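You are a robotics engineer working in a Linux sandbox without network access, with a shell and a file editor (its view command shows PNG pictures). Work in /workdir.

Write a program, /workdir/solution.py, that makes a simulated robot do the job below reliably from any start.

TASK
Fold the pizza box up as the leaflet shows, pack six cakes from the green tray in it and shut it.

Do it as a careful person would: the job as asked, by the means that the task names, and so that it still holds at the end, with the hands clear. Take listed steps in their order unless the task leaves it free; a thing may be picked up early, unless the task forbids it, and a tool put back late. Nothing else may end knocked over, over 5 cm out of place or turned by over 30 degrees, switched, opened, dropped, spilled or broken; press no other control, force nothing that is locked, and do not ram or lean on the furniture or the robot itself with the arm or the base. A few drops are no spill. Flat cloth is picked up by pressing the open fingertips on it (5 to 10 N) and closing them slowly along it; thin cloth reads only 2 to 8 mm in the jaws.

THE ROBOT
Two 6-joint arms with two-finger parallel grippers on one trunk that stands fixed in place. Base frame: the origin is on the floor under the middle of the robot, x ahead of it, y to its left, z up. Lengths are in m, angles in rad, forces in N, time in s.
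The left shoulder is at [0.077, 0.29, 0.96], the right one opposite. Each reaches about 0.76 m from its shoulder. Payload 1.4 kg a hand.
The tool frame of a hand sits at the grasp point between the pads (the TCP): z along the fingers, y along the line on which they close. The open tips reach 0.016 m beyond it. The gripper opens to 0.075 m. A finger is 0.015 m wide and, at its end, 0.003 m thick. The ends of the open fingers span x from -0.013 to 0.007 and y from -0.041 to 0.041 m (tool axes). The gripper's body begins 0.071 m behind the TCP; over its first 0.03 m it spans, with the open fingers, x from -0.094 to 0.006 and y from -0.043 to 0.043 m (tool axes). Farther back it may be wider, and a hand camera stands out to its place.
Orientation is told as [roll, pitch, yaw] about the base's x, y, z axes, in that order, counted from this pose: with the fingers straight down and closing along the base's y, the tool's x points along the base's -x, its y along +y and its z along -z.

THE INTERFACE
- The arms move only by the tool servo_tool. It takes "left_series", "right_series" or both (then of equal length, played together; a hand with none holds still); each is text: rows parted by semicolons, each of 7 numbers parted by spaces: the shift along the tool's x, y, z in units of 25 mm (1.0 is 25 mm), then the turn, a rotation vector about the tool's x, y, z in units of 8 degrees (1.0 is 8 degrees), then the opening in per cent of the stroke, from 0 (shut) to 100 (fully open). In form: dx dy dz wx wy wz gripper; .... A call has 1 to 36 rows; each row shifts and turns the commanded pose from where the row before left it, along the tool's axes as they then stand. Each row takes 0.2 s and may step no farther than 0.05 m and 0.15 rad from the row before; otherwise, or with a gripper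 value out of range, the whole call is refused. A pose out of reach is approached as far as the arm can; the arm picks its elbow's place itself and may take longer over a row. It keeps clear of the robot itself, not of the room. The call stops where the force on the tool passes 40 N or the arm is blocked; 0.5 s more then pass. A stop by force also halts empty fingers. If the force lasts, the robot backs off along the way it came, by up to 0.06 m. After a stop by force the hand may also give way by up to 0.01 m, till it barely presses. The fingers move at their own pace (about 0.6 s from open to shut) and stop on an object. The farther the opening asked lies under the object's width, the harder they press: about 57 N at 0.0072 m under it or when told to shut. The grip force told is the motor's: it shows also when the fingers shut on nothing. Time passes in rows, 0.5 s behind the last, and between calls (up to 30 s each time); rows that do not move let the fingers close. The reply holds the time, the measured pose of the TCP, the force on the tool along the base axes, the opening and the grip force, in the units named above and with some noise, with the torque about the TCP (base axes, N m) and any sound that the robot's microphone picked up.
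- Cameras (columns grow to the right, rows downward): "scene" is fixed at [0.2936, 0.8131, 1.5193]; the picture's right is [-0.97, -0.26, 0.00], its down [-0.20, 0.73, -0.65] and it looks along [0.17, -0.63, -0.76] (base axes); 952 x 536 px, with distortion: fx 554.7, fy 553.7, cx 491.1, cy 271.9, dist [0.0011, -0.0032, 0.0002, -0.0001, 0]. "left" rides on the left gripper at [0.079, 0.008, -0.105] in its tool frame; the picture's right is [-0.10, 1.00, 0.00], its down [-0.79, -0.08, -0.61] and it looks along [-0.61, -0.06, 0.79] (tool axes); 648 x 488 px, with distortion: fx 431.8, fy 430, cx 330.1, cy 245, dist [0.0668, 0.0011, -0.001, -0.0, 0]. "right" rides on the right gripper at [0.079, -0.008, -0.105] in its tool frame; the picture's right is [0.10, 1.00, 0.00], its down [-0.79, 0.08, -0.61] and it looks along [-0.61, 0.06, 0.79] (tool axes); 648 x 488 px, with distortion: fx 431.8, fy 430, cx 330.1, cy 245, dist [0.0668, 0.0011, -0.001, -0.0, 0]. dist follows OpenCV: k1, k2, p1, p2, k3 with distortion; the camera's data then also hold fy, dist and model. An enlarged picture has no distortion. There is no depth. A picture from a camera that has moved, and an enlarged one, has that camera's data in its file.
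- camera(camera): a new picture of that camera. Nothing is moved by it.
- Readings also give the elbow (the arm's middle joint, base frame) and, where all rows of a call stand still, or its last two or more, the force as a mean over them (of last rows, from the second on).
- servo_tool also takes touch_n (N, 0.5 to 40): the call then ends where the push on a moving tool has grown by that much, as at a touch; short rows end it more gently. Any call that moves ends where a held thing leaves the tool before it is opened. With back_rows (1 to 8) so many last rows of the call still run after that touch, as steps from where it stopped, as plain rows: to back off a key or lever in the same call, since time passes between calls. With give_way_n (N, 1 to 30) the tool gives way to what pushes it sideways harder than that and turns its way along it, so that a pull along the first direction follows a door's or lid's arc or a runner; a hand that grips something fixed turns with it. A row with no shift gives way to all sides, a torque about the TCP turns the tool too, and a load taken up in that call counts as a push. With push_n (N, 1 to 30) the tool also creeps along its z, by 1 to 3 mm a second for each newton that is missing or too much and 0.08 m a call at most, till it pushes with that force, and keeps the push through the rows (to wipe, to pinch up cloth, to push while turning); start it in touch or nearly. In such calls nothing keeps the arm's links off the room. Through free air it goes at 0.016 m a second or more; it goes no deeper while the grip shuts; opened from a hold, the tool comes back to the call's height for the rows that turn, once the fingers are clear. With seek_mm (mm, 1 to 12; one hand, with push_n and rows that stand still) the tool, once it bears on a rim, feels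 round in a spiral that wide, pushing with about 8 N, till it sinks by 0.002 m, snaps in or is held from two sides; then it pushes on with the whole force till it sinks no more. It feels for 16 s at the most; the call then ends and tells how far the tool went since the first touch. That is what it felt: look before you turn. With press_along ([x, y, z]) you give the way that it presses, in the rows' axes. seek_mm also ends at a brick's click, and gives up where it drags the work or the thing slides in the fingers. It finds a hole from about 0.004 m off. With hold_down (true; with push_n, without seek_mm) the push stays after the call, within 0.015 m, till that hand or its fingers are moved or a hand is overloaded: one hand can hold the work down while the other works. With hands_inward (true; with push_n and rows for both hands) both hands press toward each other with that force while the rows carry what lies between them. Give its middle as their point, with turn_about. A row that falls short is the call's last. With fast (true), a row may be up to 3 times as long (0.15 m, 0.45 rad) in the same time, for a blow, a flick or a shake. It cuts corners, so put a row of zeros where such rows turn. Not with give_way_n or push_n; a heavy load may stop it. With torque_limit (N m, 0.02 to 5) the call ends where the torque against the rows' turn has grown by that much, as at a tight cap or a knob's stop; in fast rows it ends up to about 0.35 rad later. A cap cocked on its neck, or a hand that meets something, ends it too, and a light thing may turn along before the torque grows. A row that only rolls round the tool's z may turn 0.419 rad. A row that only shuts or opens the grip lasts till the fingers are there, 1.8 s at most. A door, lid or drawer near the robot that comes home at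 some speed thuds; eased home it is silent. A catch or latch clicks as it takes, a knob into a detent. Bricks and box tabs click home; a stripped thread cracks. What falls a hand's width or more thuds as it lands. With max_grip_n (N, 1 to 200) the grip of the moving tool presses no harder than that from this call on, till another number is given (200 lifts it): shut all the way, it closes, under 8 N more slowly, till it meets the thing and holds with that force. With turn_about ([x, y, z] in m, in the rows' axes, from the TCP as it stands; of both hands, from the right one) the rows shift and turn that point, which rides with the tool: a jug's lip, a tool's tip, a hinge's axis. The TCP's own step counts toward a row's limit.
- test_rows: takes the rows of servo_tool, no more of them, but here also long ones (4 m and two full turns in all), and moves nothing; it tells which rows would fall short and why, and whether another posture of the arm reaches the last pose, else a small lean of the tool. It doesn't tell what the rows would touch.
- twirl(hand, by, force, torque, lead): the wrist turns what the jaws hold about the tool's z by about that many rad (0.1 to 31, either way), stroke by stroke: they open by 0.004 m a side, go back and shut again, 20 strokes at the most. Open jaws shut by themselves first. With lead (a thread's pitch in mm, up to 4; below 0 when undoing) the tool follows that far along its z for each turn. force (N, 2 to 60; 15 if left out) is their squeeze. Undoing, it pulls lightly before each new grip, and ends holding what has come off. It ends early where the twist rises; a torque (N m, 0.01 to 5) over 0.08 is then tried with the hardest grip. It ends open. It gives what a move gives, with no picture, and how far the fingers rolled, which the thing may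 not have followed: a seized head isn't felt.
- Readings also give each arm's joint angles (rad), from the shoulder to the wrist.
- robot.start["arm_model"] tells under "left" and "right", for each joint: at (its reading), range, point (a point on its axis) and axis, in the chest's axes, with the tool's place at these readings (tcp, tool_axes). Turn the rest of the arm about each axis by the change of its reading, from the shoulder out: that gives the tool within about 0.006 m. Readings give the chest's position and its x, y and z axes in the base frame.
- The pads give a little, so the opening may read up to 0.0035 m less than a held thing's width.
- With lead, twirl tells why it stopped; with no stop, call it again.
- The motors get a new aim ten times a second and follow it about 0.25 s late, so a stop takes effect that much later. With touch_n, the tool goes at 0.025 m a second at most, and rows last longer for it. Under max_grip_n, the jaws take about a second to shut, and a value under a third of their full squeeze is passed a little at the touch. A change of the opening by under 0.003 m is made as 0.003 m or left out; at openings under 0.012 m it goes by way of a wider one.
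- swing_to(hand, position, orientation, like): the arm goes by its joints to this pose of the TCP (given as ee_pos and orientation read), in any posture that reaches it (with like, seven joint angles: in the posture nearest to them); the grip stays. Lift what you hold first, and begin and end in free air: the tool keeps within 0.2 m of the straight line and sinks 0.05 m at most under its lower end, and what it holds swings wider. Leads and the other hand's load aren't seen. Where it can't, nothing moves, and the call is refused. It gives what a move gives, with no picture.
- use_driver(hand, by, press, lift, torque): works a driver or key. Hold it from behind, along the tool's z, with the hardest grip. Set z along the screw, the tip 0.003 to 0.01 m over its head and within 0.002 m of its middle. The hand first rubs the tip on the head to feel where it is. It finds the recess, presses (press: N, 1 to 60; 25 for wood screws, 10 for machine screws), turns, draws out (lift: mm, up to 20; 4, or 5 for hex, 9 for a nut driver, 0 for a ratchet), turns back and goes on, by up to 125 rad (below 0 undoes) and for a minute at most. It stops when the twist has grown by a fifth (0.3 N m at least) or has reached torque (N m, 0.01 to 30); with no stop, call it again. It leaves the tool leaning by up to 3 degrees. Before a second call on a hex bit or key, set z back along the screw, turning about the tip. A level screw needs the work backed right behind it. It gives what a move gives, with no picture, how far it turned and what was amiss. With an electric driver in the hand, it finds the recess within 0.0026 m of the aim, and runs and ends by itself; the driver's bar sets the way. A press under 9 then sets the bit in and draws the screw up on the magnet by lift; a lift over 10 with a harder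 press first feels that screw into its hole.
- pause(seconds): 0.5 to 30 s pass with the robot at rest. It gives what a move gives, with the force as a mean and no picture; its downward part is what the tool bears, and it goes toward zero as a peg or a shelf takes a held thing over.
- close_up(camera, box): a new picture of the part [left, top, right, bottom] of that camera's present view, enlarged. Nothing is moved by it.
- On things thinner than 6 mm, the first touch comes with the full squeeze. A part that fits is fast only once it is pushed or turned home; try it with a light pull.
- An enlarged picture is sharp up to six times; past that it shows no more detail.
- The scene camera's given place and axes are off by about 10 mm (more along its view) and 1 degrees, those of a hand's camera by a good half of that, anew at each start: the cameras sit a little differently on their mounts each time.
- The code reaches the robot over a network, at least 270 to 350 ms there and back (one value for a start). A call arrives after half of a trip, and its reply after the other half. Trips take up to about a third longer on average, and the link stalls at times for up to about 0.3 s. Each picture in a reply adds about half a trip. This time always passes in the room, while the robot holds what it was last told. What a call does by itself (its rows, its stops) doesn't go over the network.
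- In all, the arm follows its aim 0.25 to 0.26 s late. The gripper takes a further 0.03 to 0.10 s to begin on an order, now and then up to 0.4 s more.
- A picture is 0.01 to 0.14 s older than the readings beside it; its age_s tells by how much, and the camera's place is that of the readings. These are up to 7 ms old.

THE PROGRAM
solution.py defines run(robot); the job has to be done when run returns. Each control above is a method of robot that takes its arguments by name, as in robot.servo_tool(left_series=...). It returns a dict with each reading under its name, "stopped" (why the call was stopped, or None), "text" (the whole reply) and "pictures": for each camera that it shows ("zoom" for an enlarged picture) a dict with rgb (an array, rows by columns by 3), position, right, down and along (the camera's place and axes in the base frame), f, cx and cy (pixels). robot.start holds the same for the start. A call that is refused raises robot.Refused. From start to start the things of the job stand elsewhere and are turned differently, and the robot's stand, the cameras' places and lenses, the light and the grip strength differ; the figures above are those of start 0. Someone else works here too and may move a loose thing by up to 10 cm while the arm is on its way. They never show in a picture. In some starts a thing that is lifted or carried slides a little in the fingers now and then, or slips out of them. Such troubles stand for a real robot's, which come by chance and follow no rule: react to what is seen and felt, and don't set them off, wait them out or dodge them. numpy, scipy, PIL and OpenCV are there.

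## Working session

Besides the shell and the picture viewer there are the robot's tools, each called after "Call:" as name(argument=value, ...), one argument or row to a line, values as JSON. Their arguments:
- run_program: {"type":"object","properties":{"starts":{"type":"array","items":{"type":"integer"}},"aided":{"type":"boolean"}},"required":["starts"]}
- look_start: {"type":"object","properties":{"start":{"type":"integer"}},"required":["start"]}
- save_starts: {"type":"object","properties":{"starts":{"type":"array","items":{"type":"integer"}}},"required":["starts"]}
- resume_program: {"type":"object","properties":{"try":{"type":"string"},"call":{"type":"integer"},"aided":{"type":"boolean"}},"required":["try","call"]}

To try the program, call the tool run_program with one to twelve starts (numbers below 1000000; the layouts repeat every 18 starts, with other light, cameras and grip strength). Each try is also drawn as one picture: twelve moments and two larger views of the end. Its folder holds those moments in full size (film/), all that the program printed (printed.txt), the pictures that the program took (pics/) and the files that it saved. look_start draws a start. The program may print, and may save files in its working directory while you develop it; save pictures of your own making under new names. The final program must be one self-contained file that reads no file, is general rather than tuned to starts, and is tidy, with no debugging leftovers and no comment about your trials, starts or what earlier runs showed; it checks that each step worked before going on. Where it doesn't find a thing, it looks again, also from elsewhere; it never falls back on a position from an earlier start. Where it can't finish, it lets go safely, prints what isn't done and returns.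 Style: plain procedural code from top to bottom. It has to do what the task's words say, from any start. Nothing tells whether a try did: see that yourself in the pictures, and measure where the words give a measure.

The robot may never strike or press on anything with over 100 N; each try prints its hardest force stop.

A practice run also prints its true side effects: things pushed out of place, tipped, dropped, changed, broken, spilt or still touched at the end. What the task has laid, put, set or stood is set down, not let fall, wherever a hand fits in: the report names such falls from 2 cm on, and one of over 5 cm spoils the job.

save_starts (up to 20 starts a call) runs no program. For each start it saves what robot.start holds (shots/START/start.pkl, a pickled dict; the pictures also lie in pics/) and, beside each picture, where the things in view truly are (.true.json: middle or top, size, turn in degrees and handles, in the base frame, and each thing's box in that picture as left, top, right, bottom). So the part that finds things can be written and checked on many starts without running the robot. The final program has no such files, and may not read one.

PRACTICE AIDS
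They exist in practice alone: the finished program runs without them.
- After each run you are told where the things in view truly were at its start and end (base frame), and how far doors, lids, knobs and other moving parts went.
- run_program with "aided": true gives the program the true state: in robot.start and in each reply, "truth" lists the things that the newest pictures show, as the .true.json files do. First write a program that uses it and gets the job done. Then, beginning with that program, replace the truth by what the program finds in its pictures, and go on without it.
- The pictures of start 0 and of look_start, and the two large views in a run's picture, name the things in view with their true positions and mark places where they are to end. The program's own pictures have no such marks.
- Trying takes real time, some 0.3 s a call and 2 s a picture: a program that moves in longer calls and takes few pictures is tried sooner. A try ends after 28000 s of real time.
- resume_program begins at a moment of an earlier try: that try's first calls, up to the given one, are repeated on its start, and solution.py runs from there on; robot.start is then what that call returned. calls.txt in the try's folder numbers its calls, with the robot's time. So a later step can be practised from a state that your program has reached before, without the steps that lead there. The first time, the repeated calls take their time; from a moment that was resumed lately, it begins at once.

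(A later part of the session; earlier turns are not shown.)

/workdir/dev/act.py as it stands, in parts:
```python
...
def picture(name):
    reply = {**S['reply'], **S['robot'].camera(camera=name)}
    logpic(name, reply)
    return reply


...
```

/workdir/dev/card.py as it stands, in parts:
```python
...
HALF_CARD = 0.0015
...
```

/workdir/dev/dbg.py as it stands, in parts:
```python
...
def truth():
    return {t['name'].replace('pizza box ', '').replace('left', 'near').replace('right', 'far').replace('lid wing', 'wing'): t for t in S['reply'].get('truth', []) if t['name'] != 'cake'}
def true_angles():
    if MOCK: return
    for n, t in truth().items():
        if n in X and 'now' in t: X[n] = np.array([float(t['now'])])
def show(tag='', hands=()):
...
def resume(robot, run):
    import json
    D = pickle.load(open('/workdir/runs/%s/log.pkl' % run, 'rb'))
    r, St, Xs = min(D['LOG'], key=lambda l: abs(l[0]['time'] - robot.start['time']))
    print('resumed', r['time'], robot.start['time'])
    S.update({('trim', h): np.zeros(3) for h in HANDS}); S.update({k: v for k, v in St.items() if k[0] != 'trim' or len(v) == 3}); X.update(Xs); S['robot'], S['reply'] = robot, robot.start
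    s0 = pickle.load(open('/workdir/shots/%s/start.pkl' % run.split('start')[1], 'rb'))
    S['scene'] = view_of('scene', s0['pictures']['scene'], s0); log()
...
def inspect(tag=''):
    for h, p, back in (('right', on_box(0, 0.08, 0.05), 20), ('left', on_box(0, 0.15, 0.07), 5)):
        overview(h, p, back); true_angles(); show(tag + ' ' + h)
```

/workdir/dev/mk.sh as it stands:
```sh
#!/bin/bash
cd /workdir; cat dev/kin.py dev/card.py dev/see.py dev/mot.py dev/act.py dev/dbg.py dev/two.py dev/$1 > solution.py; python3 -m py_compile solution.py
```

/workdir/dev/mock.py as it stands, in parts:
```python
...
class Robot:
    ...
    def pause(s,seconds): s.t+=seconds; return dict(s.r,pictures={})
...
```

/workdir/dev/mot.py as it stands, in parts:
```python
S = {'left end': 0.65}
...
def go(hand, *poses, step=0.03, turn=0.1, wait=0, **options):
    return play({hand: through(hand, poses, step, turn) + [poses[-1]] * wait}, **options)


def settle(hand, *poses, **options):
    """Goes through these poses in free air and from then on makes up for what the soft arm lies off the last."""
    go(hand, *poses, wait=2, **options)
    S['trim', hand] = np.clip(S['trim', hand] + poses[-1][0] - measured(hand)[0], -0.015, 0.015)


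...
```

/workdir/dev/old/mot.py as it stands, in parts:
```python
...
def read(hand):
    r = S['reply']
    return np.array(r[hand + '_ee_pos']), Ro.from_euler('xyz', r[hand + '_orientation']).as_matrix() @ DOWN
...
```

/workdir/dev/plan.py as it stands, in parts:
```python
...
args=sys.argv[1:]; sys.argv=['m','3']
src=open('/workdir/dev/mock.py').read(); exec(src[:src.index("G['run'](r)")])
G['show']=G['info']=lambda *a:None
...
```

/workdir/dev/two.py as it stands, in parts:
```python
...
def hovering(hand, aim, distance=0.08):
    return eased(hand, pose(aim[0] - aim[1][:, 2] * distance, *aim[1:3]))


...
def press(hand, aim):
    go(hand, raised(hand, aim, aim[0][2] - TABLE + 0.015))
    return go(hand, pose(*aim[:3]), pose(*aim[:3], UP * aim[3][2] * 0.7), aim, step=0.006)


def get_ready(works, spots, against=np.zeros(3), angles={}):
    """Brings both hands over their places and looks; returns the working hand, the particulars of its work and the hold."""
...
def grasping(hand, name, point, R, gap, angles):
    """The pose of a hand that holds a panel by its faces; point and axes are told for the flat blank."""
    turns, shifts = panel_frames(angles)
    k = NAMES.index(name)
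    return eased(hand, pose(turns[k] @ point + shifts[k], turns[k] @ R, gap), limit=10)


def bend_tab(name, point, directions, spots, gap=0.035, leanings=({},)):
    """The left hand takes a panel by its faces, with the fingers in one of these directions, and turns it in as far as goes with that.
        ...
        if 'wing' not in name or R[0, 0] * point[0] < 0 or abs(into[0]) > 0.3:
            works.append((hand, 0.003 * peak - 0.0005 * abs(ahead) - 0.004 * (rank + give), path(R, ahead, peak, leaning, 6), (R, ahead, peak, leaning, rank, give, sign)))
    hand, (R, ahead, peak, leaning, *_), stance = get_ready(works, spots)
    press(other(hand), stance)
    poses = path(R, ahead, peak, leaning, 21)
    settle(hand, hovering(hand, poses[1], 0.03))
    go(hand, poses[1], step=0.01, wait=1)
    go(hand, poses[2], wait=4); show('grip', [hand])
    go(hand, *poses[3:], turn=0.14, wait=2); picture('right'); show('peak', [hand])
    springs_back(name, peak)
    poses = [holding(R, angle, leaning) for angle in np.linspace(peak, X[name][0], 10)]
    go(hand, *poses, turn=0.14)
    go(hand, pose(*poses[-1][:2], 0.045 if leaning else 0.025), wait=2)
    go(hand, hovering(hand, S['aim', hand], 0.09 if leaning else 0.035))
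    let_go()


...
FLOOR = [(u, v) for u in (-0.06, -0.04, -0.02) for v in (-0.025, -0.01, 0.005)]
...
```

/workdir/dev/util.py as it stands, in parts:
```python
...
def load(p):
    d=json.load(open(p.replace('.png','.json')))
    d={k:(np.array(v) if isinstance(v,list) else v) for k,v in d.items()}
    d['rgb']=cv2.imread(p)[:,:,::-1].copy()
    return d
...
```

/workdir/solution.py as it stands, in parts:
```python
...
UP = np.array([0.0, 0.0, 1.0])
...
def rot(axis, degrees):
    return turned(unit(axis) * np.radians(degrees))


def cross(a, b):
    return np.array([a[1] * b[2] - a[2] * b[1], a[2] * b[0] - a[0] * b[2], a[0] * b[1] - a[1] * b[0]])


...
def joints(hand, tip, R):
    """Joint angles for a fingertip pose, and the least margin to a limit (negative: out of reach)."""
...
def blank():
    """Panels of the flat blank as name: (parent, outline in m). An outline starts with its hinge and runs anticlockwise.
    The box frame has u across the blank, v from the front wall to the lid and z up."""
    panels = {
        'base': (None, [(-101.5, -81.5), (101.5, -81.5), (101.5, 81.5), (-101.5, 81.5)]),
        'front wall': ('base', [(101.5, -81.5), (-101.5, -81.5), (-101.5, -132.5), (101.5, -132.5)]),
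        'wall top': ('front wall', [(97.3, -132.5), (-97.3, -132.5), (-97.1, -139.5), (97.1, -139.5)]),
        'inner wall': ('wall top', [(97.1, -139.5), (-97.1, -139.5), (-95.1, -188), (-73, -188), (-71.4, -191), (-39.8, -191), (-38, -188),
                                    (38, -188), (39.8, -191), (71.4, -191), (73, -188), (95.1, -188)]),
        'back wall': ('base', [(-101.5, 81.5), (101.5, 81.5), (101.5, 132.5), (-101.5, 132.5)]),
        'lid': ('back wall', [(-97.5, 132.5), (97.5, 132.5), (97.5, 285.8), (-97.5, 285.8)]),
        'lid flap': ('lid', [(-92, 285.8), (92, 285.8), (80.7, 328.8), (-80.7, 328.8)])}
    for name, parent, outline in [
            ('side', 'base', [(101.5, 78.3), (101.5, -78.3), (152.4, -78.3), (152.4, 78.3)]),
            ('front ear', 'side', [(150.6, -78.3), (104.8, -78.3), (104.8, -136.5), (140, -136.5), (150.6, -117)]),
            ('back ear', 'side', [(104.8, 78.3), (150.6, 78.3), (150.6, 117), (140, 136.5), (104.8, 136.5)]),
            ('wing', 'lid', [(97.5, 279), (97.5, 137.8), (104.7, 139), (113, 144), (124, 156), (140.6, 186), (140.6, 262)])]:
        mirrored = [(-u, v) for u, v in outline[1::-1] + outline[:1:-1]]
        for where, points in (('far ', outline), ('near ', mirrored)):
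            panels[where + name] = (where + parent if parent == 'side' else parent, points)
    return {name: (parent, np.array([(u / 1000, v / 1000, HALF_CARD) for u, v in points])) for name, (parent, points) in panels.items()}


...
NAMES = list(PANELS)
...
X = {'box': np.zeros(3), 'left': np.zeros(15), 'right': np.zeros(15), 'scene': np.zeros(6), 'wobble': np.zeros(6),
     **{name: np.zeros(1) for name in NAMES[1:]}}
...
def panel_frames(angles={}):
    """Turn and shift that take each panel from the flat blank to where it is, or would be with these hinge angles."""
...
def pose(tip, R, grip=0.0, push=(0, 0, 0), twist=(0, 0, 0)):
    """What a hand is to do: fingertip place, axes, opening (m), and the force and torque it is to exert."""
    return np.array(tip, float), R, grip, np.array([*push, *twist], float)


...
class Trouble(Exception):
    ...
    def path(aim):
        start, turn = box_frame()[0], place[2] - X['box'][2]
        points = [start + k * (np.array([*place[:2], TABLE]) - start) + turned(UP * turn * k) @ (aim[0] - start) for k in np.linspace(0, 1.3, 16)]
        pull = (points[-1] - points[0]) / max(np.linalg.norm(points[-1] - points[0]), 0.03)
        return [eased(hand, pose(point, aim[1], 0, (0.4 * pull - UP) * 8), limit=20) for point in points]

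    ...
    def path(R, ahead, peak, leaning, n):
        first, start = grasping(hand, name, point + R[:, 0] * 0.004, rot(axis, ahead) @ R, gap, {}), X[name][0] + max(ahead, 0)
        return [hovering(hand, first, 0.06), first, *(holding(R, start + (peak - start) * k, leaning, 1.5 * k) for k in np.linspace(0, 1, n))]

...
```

View /tmp/a.png

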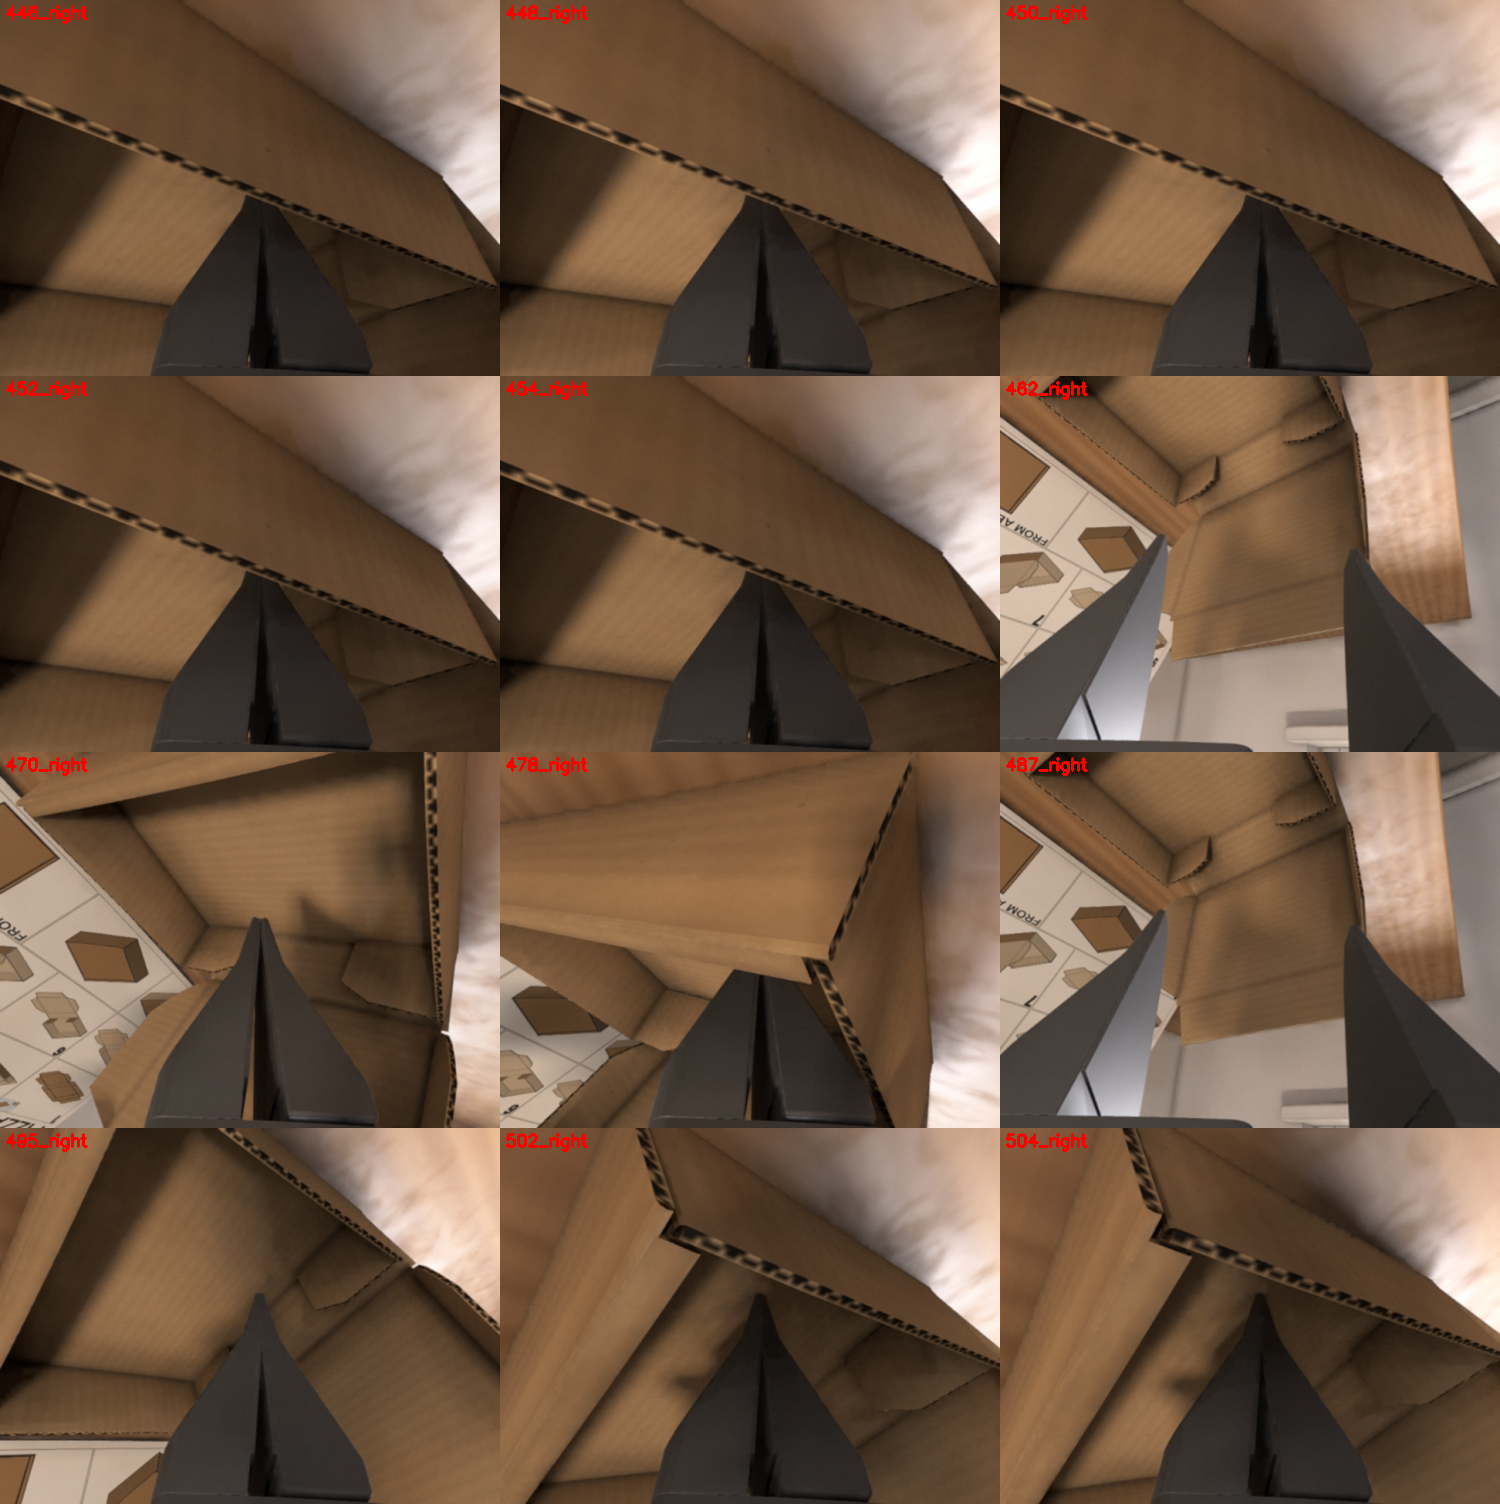

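```bash
cd /workdir && cat dev/plan.py dev/mock.py && cat > /tmp/ws.py <<'EOF'
import sys
sys.path.insert(0,'/workdir')
from solution import *
import solution as so
def best(where, th0, th1, taus, hand='left', rest=(30,52), leans=(45,60,82,100,115)):
    u = 1 if where=='far' else -1; name=where+' wing'
    out={}
    for tau in taus:
        b=(-9,)
        for sign in (-1,1):
            into=rot(UP,-u*tau)@[0,-1,0]
            R=np.array([cross(sign*UP,into),sign*UP,into]).T
            wide_out = R[0,0]*u<0
            if not wide_out and tau<34: continue
            for lean in leans:
                ms=[]
                for k in (-1,0,.25,.5,.75,1):
                    kk=max(k,0)
                    ang={'back wall':rest[0],'lid':rest[1]+(lean-sum(rest))*min(1,1.5*kk),name:th0+(th1-th0)*kk}
                    T,s=panel_frames(ang); i=NAMES.index(name)
                    p=pose(T[i]@(np.array([u*.128,.25,.0015])+R[:,0]*.004)+s[i],T[i]@R)
                    if k<0: p=pose(p[0]-p[1][:,2]*.04,p[1])
                    ms.append(joints(hand,*p[:2])[1])
                b=max(b,(min(ms),lean,int(np.argmin(ms)),'' if wide_out else 'i'))
        out[tau]=b
    return ' '.join('%d:%5.2f/%d/%d%s'%(t,*b) for t,b in out.items())
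for y in (0.10,0.25):
  for yaw in (0,15,30):
    for x in (0.37,0.41,0.45):
        X['box']=np.array([x,y,np.radians(yaw)])
        print(x,y,yaw,'| near2',best('near',60,158,(0,10,20,35)),'| far1',best('far',0,110,(-10,0)),'| far2',best('far',57,158,(10,20,35)))
EOF
python3 /tmp/ws.py
```

```text
"""planning-only dry run over box poses: python3 dev/plan.py 'x,y,yaw;...' 'code'"""
import sys,os
args=sys.argv[1:]; sys.argv=['m','3']
src=open('/workdir/dev/mock.py').read(); exec(src[:src.index("G['run'](r)")])
G['show']=G['info']=lambda *a:None
for p in args[0].split(';'):
    x,y,a=map(float,p.split(',')); r=Robot(3); X=G['X']
    for n in X: X[n]=np.zeros_like(X[n])
    G['begin'](r); X['box']=np.array([x,y,np.radians(a)]); print('==',p)
    try: exec(args[1],G)
    except G['Trouble'] as e: print('TROUBLE',e)
    print('   t=%.0f'%r.t)
"""dry run: perfect arms, the box is drawn where the program believes it is"""
import sys,pickle,os,numpy as np,cv2
from scipy.spatial.transform import Rotation as Ro
os.chdir('/tmp'); G={'__name__':'sol'}; exec(compile(open('/workdir/solution.py').read(),'solution.py','exec'),G)
class Robot:
    class Refused(Exception): pass
    def __init__(s,k):
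        s.start=pickle.load(open(f'/workdir/shots/{k}/start.pkl','rb')); s.start.pop('truth',None); s.r={k:v for k,v in s.start.items() if k!='pictures'}; s.r.update(text='',stopped=None); s.t=0; s.n=0; s.pics=0
    def servo_tool(s,**k):
        s.n+=1
        for h in G['HANDS']:
            if h+'_series' in k:
                tip,R=G['read_pose'](s.r,h); p=tip-R@G['TIP']; rows=k[h+'_series'].split(';'); assert len(rows)<=36
                for row in rows:
                    x=np.array(row.split(),float); assert np.isfinite(x).all(); p=p+R@x[:3]*.025; R=R@G['turned'](np.radians(x[3:6]*8))
                s.r=dict(s.r,**{h+'_ee_pos':list(p),h+'_orientation':list(Ro.from_matrix(R@G['DOWN'].T).as_euler('xyz')),h+'_grip_width':x[6]*.00075})
        s.t+=len(rows)*.2+.9; s.r['time']=s.t; return dict(s.r,pictures={})
    def draw(s,c,name):
        im=np.zeros_like(c['rgb']); im[:]=(120,80,50); v=G['view_of'](name,dict(c,rgb=im),s.r); eye=G['lens'](v)[0]
        P=[G['placed'](o,np.full(len(o),k)) for k,(_,o) in enumerate(G['PANELS'].values())]
        for p in sorted(P,key=lambda p:-np.linalg.norm(p.mean(0)-eye)+10*p[:,2].mean()):
            n=G['unit'](np.cross(p[1]-p[0],p[-1]-p[0])); cv2.fillPoly(im,[np.clip(G['project'](v,p),-9999,9999).round().astype(np.int32)],tuple(float(a*(.75+.25*abs(n[2]))) for a in (200,170,120)))
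        if name!='scene':
            tip,R=G['read_pose'](s.r,name)
            for o,q in zip(G['FINGER_OUTLINES'][::1 if name=='left' else -1],G['project'](dict(v,name='scene'),tip+G['FINGER_ENDS']@R.T)): cv2.fillPoly(im,[np.int32(np.multiply(o,[1 if name=='left' else -1,1])+q)],(30,30,30))
        s.pics+=1; s.t+=.6; return dict(c,rgb=im)
    def camera(s,camera):
        c=dict(s.start['pictures'][camera])
        if camera!='scene':
            t0,R0=G['read_pose'](s.start,camera); t,R=G['read_pose'](s.r,camera); C=R@R0.T
            c['position']=t+C@(np.array(c['position'])-t0)
            for k in ('right','down','along'): c[k]=C@c[k]
        return dict(text='',stopped=None,pictures={camera:s.draw(c,camera)})
    def close_up(s,camera,box):
        c=dict(s.start['pictures'][camera]); k=952/(box[2]-box[0]); c.update(f=c['f']*k,fy=c['f']*k,cx=(c['cx']-box[0])*k,cy=(c['cy']-box[1])*k,dist=(0,0))
        return dict(text='',stopped=None,pictures={'zoom':s.draw(c,camera)})
    def pause(s,seconds): s.t+=seconds; return dict(s.r,pictures={})
G['dump']=lambda:None; G['MOCK']=True; G['show']=G['info']=lambda t='',*a:print('-',t)
real_measured=G['measured']; G['measured']=lambda h: G['S']['aim',h][:2] if ('aim',h) in G['S'] and np.abs(G['S']['aim',h][3]).max()>0 else real_measured(h)
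r=Robot(int(sys.argv[1]) if len(sys.argv)>1 else 3)
def fake(robot,run):
    D=pickle.load(open('/workdir/runs/%s/log.pkl'%run,'rb')); T=float([l.split()[1] for l in open('/workdir/runs/%s/calls.txt'%run) if l.split()[0]==sys.argv[2]][0])
    rr=min(D['LOG'],key=lambda l:abs(l[0]['time']-T))[0]; robot.start=dict(rr,pictures=robot.start['pictures']) ; s0=robot.start; robot.r=dict(rr,text='',stopped=None); robot.t=T; real(robot,run); robot.start=pickle.load(open(f'/workdir/shots/{sys.argv[1]}/start.pkl','rb'))
if len(sys.argv)>2: real=G['resume']; G['resume']=fake
G['run'](r); print('mock: time %.0f calls %d pics %d'%(r.t,r.n,r.pics))
0.37 0.1 0 | near2 0: 0.37/100/0 10: 0.40/82/5 20: 0.25/60/5 35: 0.04/60/5 | far1 -10: 0.30/82/5 0:-0.04/100/0 | far2 10:-0.33/115/0 20:-0.41/115/0 35:-0.55/115/0
0.41 0.1 0 | near2 0: 0.35/100/0 10: 0.34/82/5 20: 0.17/60/5 35:-0.07/60/5 | far1 -10: 0.15/100/0 0:-0.22/100/0 | far2 10:-0.30/115/0 20:-0.52/115/0 35:-0.58/115/0i
0.45 0.1 0 | near2 0: 0.30/100/0 10: 0.27/60/5 20: 0.07/60/5 35:-0.15/45/5i | far1 -10:-0.14/82/0 0:-0.52/115/0 | far2 10:-0.58/115/0 20:-0.81/115/0 35:-0.81/115/0i
0.37 0.1 15 | near2 0: 0.42/82/0 10: 0.38/82/0 20: 0.33/60/0 35: 0.21/45/0 | far1 -10: 0.50/82/0 0: 0.23/82/0 | far2 10:-0.00/115/0 20:-0.44/115/0 35:-0.58/115/0
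0.41 0.1 15 | near2 0: 0.44/82/0 10: 0.41/82/0 20: 0.36/60/0 35: 0.16/45/5 | far1 -10: 0.42/82/0 0: 0.07/82/0 | far2 10:-0.32/115/0 20:-0.41/115/0 35:-0.64/115/0i
0.45 0.1 15 | near2 0: 0.45/82/0 10: 0.42/60/0 20: 0.33/45/5 35: 0.07/45/5 | far1 -10: 0.23/82/0 0:-0.18/82/0 | far2 10:-0.34/100/0 20:-0.61/115/0 35:-0.61/115/0i
0.37 0.1 30 | near2 0: 0.47/82/0 10: 0.37/82/0 20: 0.26/82/0 35: 0.08/82/0 | far1 -10: 0.58/82/0 0: 0.38/82/0 | far2 10: 0.14/100/0 20:-0.13/100/0 35:-0.61/115/0
0.41 0.1 30 | near2 0: 0.48/82/0 10: 0.38/82/0 20: 0.27/82/0 35: 0.07/60/0 | far1 -10: 0.54/82/0 0: 0.30/82/0 | far2 10: 0.00/100/0 20:-0.44/100/0 35:-0.59/100/0
0.45 0.1 30 | near2 0: 0.49/82/0 10: 0.38/82/0 20: 0.26/60/0 35: 0.06/60/0 | far1 -10: 0.47/82/0 0: 0.19/82/0 | far2 10:-0.31/100/0 20:-0.41/100/0 35:-0.73/115/0i
0.37 0.25 0 | near2 0:-0.38/115/0 10:-0.21/115/0 20:-0.05/115/1 35: 0.03/82/5 | far1 -10: 0.25/115/0 0:-0.26/115/0 | far2 10:-0.49/115/5 20:-0.55/115/5 35:-0.54/115/0i
0.41 0.25 0 | near2 0:-0.32/115/0 10:-0.17/115/0 20:-0.05/115/1 35:-0.08/82/5 | far1 -10:-0.01/115/0 0:-0.34/115/0 | far2 10:-0.52/115/5 20:-0.59/115/5 35:-0.51/115/0i
0.45 0.25 0 | near2 0:-0.28/115/0 10:-0.15/115/1 20:-0.05/115/1 35:-0.24/82/5 | far1 -10:-0.26/115/0 0:-0.63/115/0 | far2 10:-0.55/115/5 20:-0.65/115/0 35:-0.66/115/0i
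0.37 0.25 15 | near2 0: 0.07/115/0 10: 0.31/100/0 20: 0.27/82/5 35: 0.07/82/5 | far1 -10: 0.39/100/5 0: 0.06/115/0 | far2 10:-0.20/115/5 20:-0.25/115/0 35:-0.44/115/0i
0.41 0.25 15 | near2 0: 0.10/115/0 10: 0.30/100/1 20: 0.21/82/5 35:-0.03/82/5 | far1 -10: 0.29/100/0 0:-0.23/115/0 | far2 10:-0.33/115/0 20:-0.40/115/0 35:-0.51/115/0
0.45 0.25 15 | near2 0: 0.12/115/0 10: 0.28/82/1 20: 0.13/82/5 35:-0.15/60/5 | far1 -10: 0.04/100/0 0:-0.33/115/0 | far2 10:-0.33/115/0 20:-0.53/115/0 35:-0.56/115/0i
0.37 0.25 30 | near2 0: 0.29/115/0 10: 0.30/100/0 20: 0.28/82/0 35: 0.17/60/5 | far1 -10: 0.42/100/5 0: 0.24/100/0 | far2 10: 0.07/115/5 20:-0.12/115/0 35:-0.43/115/0i
0.41 0.25 30 | near2 0: 0.36/100/0 10: 0.37/82/0 20: 0.31/60/5 35: 0.12/60/5 | far1 -10: 0.37/82/5 0: 0.14/100/0 | far2 10:-0.05/115/0 20:-0.43/115/0 35:-0.56/115/0
0.45 0.25 30 | near2 0: 0.41/100/0 10: 0.42/60/0 20: 0.29/60/5 35: 0.05/60/5 | far1 -10: 0.36/82/0 0:-0.09/100/0 | far2 10:-0.32/115/0 20:-0.40/115/0 35:-0.62/115/0i
```

```bash
cd /workdir && cat > /tmp/ws2.py <<'EOF'
exec(open('/tmp/ws.py').read().split("for y in")[0])
for y in (0.12,0.22):
  for yaw in (30,45,60,80):
    for x in (0.40,0.45):
      for rest in ((27,53),(45,50)):
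        X['box']=np.array([x,y,np.radians(yaw)])
        k=dict(rest=rest)
        print(x,y,yaw,sum(rest),'| n1',best('near',0,135,(0,),**k),'n2',best('near',72,158,(10,20,30),**k),'| f1',best('far',0,135,(0,),**k),'f2',best('far',72,158,(10,20,30),**k))
EOF
python3 /tmp/ws2.py; python3 - <<'EOF'
import json,glob,numpy as np
for k in range(18):
    T=json.load(open(glob.glob(f'/workdir/shots/{k}/pics/*scene.true.json')[0]))
    T=T if isinstance(T,list) else T.get('things',T)
    d={t['name']:t for t in T}
    b=d['pizza box']; t=d.get('green tray')
    print(k,np.round(b['centre'][:2],3),b['yaw'],t and (np.round(t['centre'][:2],3),t['yaw']),[n for n in d if 'pizza' not in n and n not in('cake','green tray')])
EOF
```

```text
0.4 0.12 30 80 | n1 0: 0.24/100/0 n2 10: 0.40/82/0 20: 0.28/82/0 30: 0.16/82/0 | f1 0: 0.35/82/0 f2 10: 0.16/100/0 20:-0.07/100/0 30:-0.45/115/0
0.4 0.12 30 95 | n1 0: 0.25/100/0 n2 10: 0.12/100/0 20:-0.03/100/0 30:-0.19/82/0 | f1 0: 0.03/100/0 f2 10:-0.43/115/0 20:-0.53/115/0 30:-0.63/115/0
0.45 0.12 30 80 | n1 0: 0.04/100/0 n2 10: 0.40/82/0 20: 0.27/60/0 30: 0.13/60/0 | f1 0: 0.22/82/0 f2 10:-0.03/100/0 20:-0.38/100/0 30:-0.47/100/0
0.45 0.12 30 95 | n1 0: 0.19/100/1 n2 10: 0.06/82/0 20:-0.10/82/0 30:-0.29/82/0 | f1 0:-0.29/100/0 f2 10:-0.39/100/0 20:-0.62/115/0 30:-0.85/115/0
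0.4 0.12 45 80 | n1 0: 0.51/82/0 n2 10: 0.38/82/0 20: 0.22/82/0 30: 0.06/82/0 | f1 0: 0.48/82/0 f2 10: 0.26/100/0 20: 0.04/100/0 30:-0.21/100/0
0.4 0.12 45 95 | n1 0: 0.25/100/0 n2 10: 0.03/100/0 20:-0.17/100/0 30:-0.39/100/0 | f1 0: 0.14/100/0 f2 10:-0.19/100/0 20:-0.57/115/0 30:-0.66/100/0
0.45 0.12 45 80 | n1 0: 0.55/82/0 n2 10: 0.37/82/0 20: 0.19/82/0 30: 0.00/82/0 | f1 0: 0.42/82/0 f2 10: 0.14/82/0 20:-0.16/100/0 30:-0.51/100/0
0.45 0.12 45 95 | n1 0: 0.23/82/0 n2 10:-0.05/100/0 20:-0.31/100/0 30:-0.68/100/0 | f1 0:-0.01/82/0 f2 10:-0.43/100/0 20:-0.54/100/0 30:-0.71/115/0
0.4 0.12 60 80 | n1 0: 0.54/82/0 n2 10: 0.34/82/0 20: 0.15/82/0 30:-0.05/82/0 | f1 0: 0.54/82/0 f2 10: 0.33/82/0 20: 0.13/82/0 30:-0.08/82/0
0.4 0.12 60 95 | n1 0: 0.23/100/0 n2 10:-0.05/100/0 20:-0.32/100/0 30:-0.70/100/0 | f1 0: 0.21/100/0 f2 10:-0.08/100/0 20:-0.38/100/0 30:-0.69/100/0
0.45 0.12 60 80 | n1 0: 0.56/82/0 n2 10: 0.31/82/0 20: 0.09/82/0 30:-0.15/82/0 | f1 0: 0.53/82/0 f2 10: 0.25/82/0 20: 0.01/82/0 30:-0.29/82/0
0.45 0.12 60 95 | n1 0: 0.18/82/0 n2 10:-0.20/100/0 20:-0.58/100/0 30:-0.68/100/0 | f1 0: 0.13/82/0 f2 10:-0.47/100/0 20:-0.57/100/0 30:-0.67/100/0
0.4 0.12 80 80 | n1 0: 0.47/82/0 n2 10: 0.25/100/0 20: 0.03/100/0 30:-0.21/100/0 | f1 0: 0.51/82/0 f2 10: 0.38/82/0 20: 0.22/82/0 30: 0.06/82/0
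0.4 0.12 80 95 | n1 0: 0.14/100/0 n2 10:-0.20/100/0 20:-0.57/115/0 30:-0.66/100/0 | f1 0: 0.25/100/0 f2 10: 0.04/100/0 20:-0.16/100/0 30:-0.38/100/0
0.45 0.12 80 80 | n1 0: 0.47/82/0 n2 10: 0.19/82/0 20:-0.09/100/0 30:-0.52/100/0 | f1 0: 0.57/82/0 f2 10: 0.35/82/0 20: 0.15/82/0 30:-0.05/82/0
0.45 0.12 80 95 | n1 0: 0.05/82/0 n2 10:-0.45/100/0 20:-0.55/100/0 30:-0.65/100/0 | f1 0: 0.22/82/0 f2 10:-0.10/100/0 20:-0.41/100/0 30:-0.68/100/0
0.4 0.22 30 80 | n1 0:-0.52/115/0 n2 10: 0.37/82/0 20: 0.32/60/0 30: 0.25/60/5 | f1 0: 0.24/100/0 f2 10: 0.13/115/5 20:-0.03/115/0 30:-0.27/115/0
0.4 0.22 30 95 | n1 0:-0.04/115/1 n2 10: 0.21/100/0 20: 0.12/82/0 30: 0.02/82/0 | f1 0: 0.02/100/0 f2 10:-0.16/115/0 20:-0.50/115/0 30:-0.59/115/0
0.45 0.22 30 80 | n1 0:-0.53/115/0 n2 10: 0.41/82/0 20: 0.35/60/5 30: 0.18/60/5 | f1 0: 0.06/100/0 f2 10:-0.05/115/0 20:-0.37/115/0 30:-0.45/115/0
0.45 0.22 30 95 | n1 0:-0.15/115/1 n2 10: 0.19/82/0 20: 0.09/82/0 30:-0.03/82/0 | f1 0:-0.27/100/0 f2 10:-0.37/115/0 20:-0.47/115/0 30:-0.67/115/0
0.4 0.22 45 80 | n1 0: 0.33/100/0 n2 10: 0.38/82/0 20: 0.28/82/0 30: 0.18/82/0 | f1 0: 0.36/82/5 f2 10: 0.24/100/0 20: 0.05/100/0 30:-0.16/115/0
0.4 0.22 45 95 | n1 0: 0.23/100/0 n2 10: 0.15/100/0 20: 0.02/100/0 30:-0.12/100/0 | f1 0: 0.13/100/0 f2 10:-0.11/115/0 20:-0.51/115/0 30:-0.64/115/0
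0.45 0.22 45 80 | n1 0: 0.16/100/0 n2 10: 0.40/82/0 20: 0.28/82/0 30: 0.15/60/0 | f1 0: 0.31/82/0 f2 10: 0.12/100/0 20:-0.15/100/0 30:-0.50/115/0
0.45 0.22 45 95 | n1 0: 0.25/100/0 n2 10: 0.10/100/0 20:-0.05/82/0 30:-0.21/82/0 | f1 0:-0.05/100/0 f2 10:-0.42/115/0 20:-0.52/115/0 30:-0.62/115/0
0.4 0.22 60 80 | n1 0: 0.45/82/0 n2 10: 0.38/82/0 20: 0.24/82/0 30: 0.10/82/0 | f1 0: 0.48/82/0 f2 10: 0.30/100/0 20: 0.12/100/0 30:-0.08/100/0
0.4 0.22 60 95 | n1 0: 0.26/100/0 n2 10: 0.09/100/0 20:-0.08/100/0 30:-0.26/100/0 | f1 0: 0.21/100/0 f2 10:-0.04/100/0 20:-0.31/115/0 30:-0.68/115/0
0.45 0.22 60 80 | n1 0: 0.52/82/0 n2 10: 0.38/82/0 20: 0.21/82/0 30: 0.04/82/0 | f1 0: 0.46/82/0 f2 10: 0.23/100/0 20:-0.01/100/0 30:-0.29/100/0
0.45 0.22 60 95 | n1 0: 0.25/100/0 n2 10: 0.01/100/0 20:-0.20/100/0 30:-0.44/100/0 | f1 0: 0.11/100/0 f2 10:-0.31/100/0 20:-0.56/100/0 30:-0.66/100/0
0.4 0.22 80 80 | n1 0: 0.52/82/0 n2 10: 0.34/82/0 20: 0.17/100/0 30:-0.00/100/0 | f1 0: 0.51/82/0 f2 10: 0.36/82/0 20: 0.20/82/0 30: 0.03/82/0
0.4 0.22 80 95 | n1 0: 0.24/100/0 n2 10: 0.01/100/0 20:-0.21/100/0 30:-0.48/115/0 | f1 0: 0.25/100/0 f2 10: 0.04/100/0 20:-0.17/100/0 30:-0.39/100/0
0.45 0.22 80 80 | n1 0: 0.54/82/0 n2 10: 0.31/82/0 20: 0.11/82/0 30:-0.11/82/0 | f1 0: 0.55/82/0 f2 10: 0.33/82/0 20: 0.13/82/0 30:-0.09/82/0
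0.45 0.22 80 95 | n1 0: 0.20/82/0 n2 10:-0.13/100/0 20:-0.53/100/0 30:-0.69/100/0 | f1 0: 0.21/82/0 f2 10:-0.10/100/0 20:-0.43/100/0 30:-0.69/100/0
0 [0.414 0.237] -29.0 None []
1 [0.507 0.235] 19.0 (array([ 0.545, -0.171]), -91.0) []
2 [0.396 0.123] 17.0 (array([ 0.351, -0.259]), -146.0) []
3 [0.435 0.186] 6.0 (array([ 0.414, -0.172]), -1.0) []
4 [0.489 0.273] -5.0 (array([ 0.494, -0.113]), -58.0) []
5 [0.493 0.153] 8.0 (array([ 0.484, -0.235]), 1.0) []
6 [0.46  0.164] 18.0 (array([ 0.42 , -0.198]), 97.0) []
7 [0.417 0.197] -2.0 (array([ 0.43 , -0.146]), -135.0) []
8 [0.434 0.252] 27.0 (array([ 0.351, -0.077]), 121.0) []
9 [0.457 0.042] -20.0 (array([ 0.459, -0.293]), -116.0) []
10 [0.46  0.209] -19.0 (array([ 0.418, -0.221]), -101.0) []
11 [0.358 0.257] -18.0 (array([ 0.378, -0.109]), -70.0) []
12 [0.39  0.241] -6.0 None []
13 [0.354 0.139] -16.0 (array([ 0.35 , -0.252]), 158.0) []
14 [0.398 0.276] -9.0 (array([ 0.427, -0.163]), 89.0) []
15 [0.48  0.308] 8.0 None []
16 [0.448 0.204] 4.0 None []
17 [0.348 0.176] -9.0 (array([ 0.386, -0.189]), 103.0) []
```

```bash
cd /workdir && cat > /tmp/ws3.py <<'EOF'
exec(open('/tmp/ws.py').read().split("for y in")[0].replace('1.5*kk','2.5*kk').replace('(-1,0,.25,.5,.75,1)','(-1,0,.12,.25,.37,.5,.62,.75,1)'))
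for y in (0.12,0.22):
  for yaw in (30,45,60,75,90):
    for x in (0.40,0.45):
        X['box']=np.array([x,y,np.radians(yaw)])
        k=dict(rest=(27,48),leans=(35,45,55,65,75))
        print(x,y,yaw,'| n',best('near',0,160,(20,30),**k),'| f',best('far',0,160,(20,30),**k))
EOF
python3 /tmp/ws3.py
python3 - <<'EOF'
import re
s=open('/workdir/dev/two.py').read()
s=s.replace("go(hand, *poses[3:], turn=0.14, wait=2); picture('right'); show('peak', [hand])","go(hand, *poses[3:-4], turn=0.14); picture('left'); show('mid', [hand])\n    go(hand, *poses[-4:], turn=0.14, wait=2); picture('left'); show('peak', [hand]); S.get('hold', lambda: 0)()")
open('/workdir/dev/two.py','w').write(s)
EOF
cat > dev/e30.py <<'EOF'


def run(robot):
    resume(robot, '064_start3'); true_angles(); S['plans'] = True; S['left end'] = 0.186 + 0.49
    S['hold'] = lambda: (robot.pause(seconds=30), robot.pause(seconds=30), picture('left'), show('held'))
    grips = [(rot(UP, tilt) @ [0, -1, 0], 162) for tilt in (30, 25, 20, 15, 10)]
    bend_tab('near wing', (-0.128, 0.25), grips, FLOOR, 0.055, [{'lid': X['lid'][0] - k} for k in (0, 15, 30)])
    inspect('near')
EOF
sh dev/mk.sh e30.py && python3 dev/mock.py 3 373 | grep -v '^[-\[]' | uniq
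```

```text
0.4 0.12 30 | n 20: 0.35/75/1 30: 0.35/65/1 | f 20:-0.16/75/0 30:-0.56/75/0
0.45 0.12 30 | n 20: 0.36/75/1 30: 0.35/55/1 | f 20:-0.41/75/0 30:-0.53/75/0
0.4 0.12 45 | n 20: 0.49/65/0 30: 0.42/65/0 | f 20: 0.16/75/0 30:-0.06/75/0
0.45 0.12 45 | n 20: 0.60/65/0 30: 0.55/55/0 | f 20: 0.05/75/0 30:-0.26/75/0
0.4 0.12 60 | n 20: 0.40/75/0 30: 0.26/65/0 | f 20: 0.36/75/0 30: 0.21/65/0
0.45 0.12 60 | n 20: 0.47/65/0 30: 0.34/65/0 | f 20: 0.33/65/0 30: 0.15/65/0
0.4 0.12 75 | n 20: 0.22/75/0 30: 0.03/75/0 | f 20: 0.47/65/0 30: 0.39/65/0
0.45 0.12 75 | n 20: 0.25/65/0 30: 0.05/65/0 | f 20: 0.52/65/0 30: 0.41/65/0
0.4 0.12 90 | n 20:-0.05/75/0 30:-0.40/75/0 | f 20: 0.41/75/1 30: 0.44/55/1
0.45 0.12 90 | n 20:-0.08/75/0 30:-0.51/75/0 | f 20: 0.55/65/1 30: 0.57/55/8
0.4 0.22 30 | n 20:-0.07/75/1 30: 0.07/75/0 | f 20:-0.48/75/0 30:-0.58/75/0
0.45 0.22 30 | n 20:-0.29/75/1 30:-0.07/75/1 | f 20:-0.47/75/0 30:-0.75/75/0
0.4 0.22 45 | n 20: 0.32/75/0 30: 0.32/65/0 | f 20:-0.06/75/0 30:-0.37/75/0
0.45 0.22 45 | n 20: 0.35/75/1 30: 0.34/65/1 | f 20:-0.28/75/0 30:-0.55/75/0
0.4 0.22 60 | n 20: 0.41/75/0 30: 0.35/65/0 | f 20: 0.18/75/0 30:-0.02/75/0
0.45 0.22 60 | n 20: 0.53/65/0 30: 0.46/55/0 | f 20: 0.13/75/0 30:-0.11/75/0
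0.4 0.22 75 | n 20: 0.36/75/0 30: 0.23/75/0 | f 20: 0.33/75/0 30: 0.20/75/0
0.45 0.22 75 | n 20: 0.42/65/0 30: 0.29/65/0 | f 20: 0.35/75/0 30: 0.19/65/0
0.4 0.22 90 | n 20: 0.22/75/0 30: 0.04/75/0 | f 20: 0.41/75/0 30: 0.33/65/0
0.45 0.22 90 | n 20: 0.24/75/0 30: 0.04/75/0 | f 20: 0.49/65/0 30: 0.39/65/0
resumed 869.3 869.3
plan left [-12.0, 162.0, 4.0, 1.0, 1.0] m0.27 | hold [-60 -10] lean33 m0.26 apart63 card16 F-18
CARD left -9 15 16
CARD left -12 0 6
CARD left -9 0 10
CARD left 2 0 3
mock: time 988 calls 19 pics 5
```

Call:
resume_program(
  try="064_start3",
  call=373,
  aided=true,
)

```text
start 3: the program ran to its end; ended at 994 s after 29 calls; force stops 0; side effects: none; picture: runs/066_start3/film.png
truly, at the start (base frame, m): pizza box middle [0.435, 0.186, 0.741], turned 6.0 degrees; cake middle [0.452, -0.251, 0.758], turned -1.0 degrees; pizza box inside top [0.435, 0.188, 0.743], turned 6.0 degrees; cake middle [0.454, -0.173, 0.758], turned -1.0 degrees; cake middle [0.376, -0.093, 0.758], turned -1.0 degrees; cake middle [0.374, -0.171, 0.758], turned -1.0 degrees; cake middle [0.372, -0.249, 0.758], turned -1.0 degrees; cake middle [0.456, -0.095, 0.758], turned -1.0 degrees; green tray middle [0.414, -0.172, 0.747], turned -1.0 degrees; pizza box left front ear middle [0.32, 0.066, 0.741], turned to -0.0 degrees (shut 90.0, open 0.0); pizza box left side middle [0.308, 0.173, 0.741], turned to 0.0 degrees (shut 90.0, open 0.0); pizza box front wall middle [0.446, 0.08, 0.741], turned to -0.0 degrees (shut 90.0, open 0.0); pizza box wall top middle [0.449, 0.051, 0.741], turned to -0.0 degrees (shut 90.0, open 0.0); pizza box left back ear middle [0.297, 0.279, 0.741], turned to 0.0 degrees (shut 90.0, open 0.0); pizza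 box inner wall middle [0.452, 0.023, 0.741], turned to -0.0 degrees (shut 90.0, open 0.0); pizza box back wall middle [0.424, 0.293, 0.741], turned to -0.0 degrees (shut 90.0, open 0.0)
truly, at the end (base frame, m): pizza box middle [0.426, 0.118, 0.741], turned 4.0 degrees; cake middle [0.452, -0.251, 0.758], turned -1.0 degrees; pizza box inside top [0.426, 0.12, 0.743], turned 4.0 degrees; cake middle [0.454, -0.173, 0.758], turned -1.0 degrees; cake middle [0.376, -0.093, 0.758], turned -1.0 degrees; cake middle [0.374, -0.171, 0.758], turned -1.0 degrees; cake middle [0.372, -0.249, 0.758], turned -1.0 degrees; cake middle [0.456, -0.095, 0.758], turned -1.0 degrees; pizza box lid flap middle [0.416, 0.263, 0.947], turned to -1.4 degrees (shut 90.0, open 0.0); pizza box left lid wing middle [0.322, 0.224, 0.856], turned to 92.0 degrees (shut 90.0, open 0.0); pizza box lid middle [0.417, 0.249, 0.85], turned to 41.8 degrees (shut 90.0, open 0.0); green tray middle [0.414, -0.172, 0.747], turned -1.0 degrees; pizza box right lid wing middle [0.533, 0.257, 0.854], turned to 0.9 degrees (shut 90.0, open 0.0); pizza box left back ear middle [0.349, 0.191, 0.766], turned to 91.6 degrees (shut 90.0, open 0.0); pizza box back wall middle [0.419, 0.219, 0.758], turned to 40.2 degrees (shut 90.0, open 0.0); pizza box left side middle [0.325, 0.111, 0.767], turned to 91.3 degrees (shut 90.0, open 0.0)
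truly, parts that move: pizza box left front ear turns from 90 (shut) to 0 (open) degrees: -0 at the start, -0 to 89.6 on the way, 89.6 at the end; pizza box left side turns from 90 (shut) to 0 (open) degrees: 0 at the start, 0 to 91.4 on the way, 91.3 at the end; pizza box front wall turns from 90 (shut) to 0 (open) degrees: -0 at the start, -0 to 89.4 on the way, 89.4 at the end; pizza box wall top turns from 90 (shut) to 0 (open) degrees: -0 at the start, -0 to 87 on the way, 86.9 at the end; pizza box left back ear turns from 90 (shut) to 0 (open) degrees: 0 at the start, 0 to 91.7 on the way, 91.6 at the end; pizza box inner wall turns from 90 (shut) to 0 (open) degrees: -0 at the start, -0 to 92.3 on the way, 92.3 at the end; pizza box back wall turns from 90 (shut) to 0 (open) degrees: -0 at the start, -0 to 40.2 on the way, 40.2 at the end; pizza box lid flap turns from 90 (shut) to 0 (open) degrees: -0.9 at the start, -9 to -0.9 on the way, -1.4 at the end
resumed 869.3 869.3
plan left [-12.0, 162.0, 4.0, 1.0, 1.0] m0.27 | hold [-60 -10] lean33 m0.26 apart63 card16 F-18
look [-5.9 -5.5 -0.7] [0.24 0.48] t=883 box 426,117,4/0 NS=91 WT=87 NFE=90 IW=92 FW=89 NBE=92 NW=73
grip t=895  | [-103   98  158] d[2 2 1] r[1 0 0] F[-1  0 -1] g24
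mid t=899 box 426,118,4/0 NW=140 L=32 | [-72 139 156] d[4 3 0] r[ 1 -1 -2] F[ 0 -1  0] g3
peak t=901 NW=155 LF=-9 | [-68 146 154] d[4 3 0] r[ 1 -1 -2] F[-3  0  1] g3
held t=901 
near right t=985 NW=92 LF=-1 L=42
near left t=993 BW=40
```

```bash
cd /workdir && cat > dev/e31.py <<'EOF'


def run(robot):
    resume(robot, '064_start3'); true_angles(); S['left end'] = 0.186 + 0.49
    name, hand = 'near wing', 'left'
    into = rot(UP, 10) @ [0, -1, 0]
    R = np.array([cross(UP, into), UP, into]).T
    point = np.array([-0.128, 0.25, HALF_CARD]) + R[:, 0] * 0.004
    def at_(angle, gap=0):
        return grasping(hand, name, point, R, gap, {name: angle})
    _, _, stance = get_ready([(hand, 0, [hovering(hand, at_(73, 0.055), 0.06), at_(73), at_(135)], [])], FLOOR)
    press('right', stance)
    settle(hand, hovering(hand, at_(73, 0.055), 0.03))
    go(hand, at_(73, 0.055), step=0.01, wait=1)
    for hold in (0, 0, 0, 10, 20, 30, 60, 120, 240):
        now = X[name][0]
        go(hand, at_(now), wait=5)
        go(hand, *(at_(a) for a in np.linspace(now, 138, 8)), turn=0.14, wait=2); picture('left'); peak = truth().get(name, {}).get('now')
        for k in range(0, hold, 30):
            robot.pause(seconds=min(30, hold - k))
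        go(hand, *(at_(a) for a in np.linspace(138, now + 12, 8)), turn=0.14)
        go(hand, at_(now + 5, 0.04), wait=4); picture('left'); true_angles()
        print(hold, peak, X[name], X['lid'], X['back wall'])
EOF
sh dev/mk.sh e31.py && python3 dev/mock.py 3 373 | grep -v '^[-\[]' | uniq | tail -15
```

```text
CARD left 4 0 8
20 72.8 [72.8] [42.5] [45.7]
CARD left 4 14 17
CARD left 4 0 8
30 72.8 [72.8] [42.5] [45.7]
CARD left 4 14 17
CARD left 4 0 8
60 72.8 [72.8] [42.5] [45.7]
CARD left 4 14 17
CARD left 4 0 8
120 72.8 [72.8] [42.5] [45.7]
CARD left 4 14 17
CARD left 4 0 8
240 72.8 [72.8] [42.5] [45.7]
mock: time 1477 calls 42 pics 18
```

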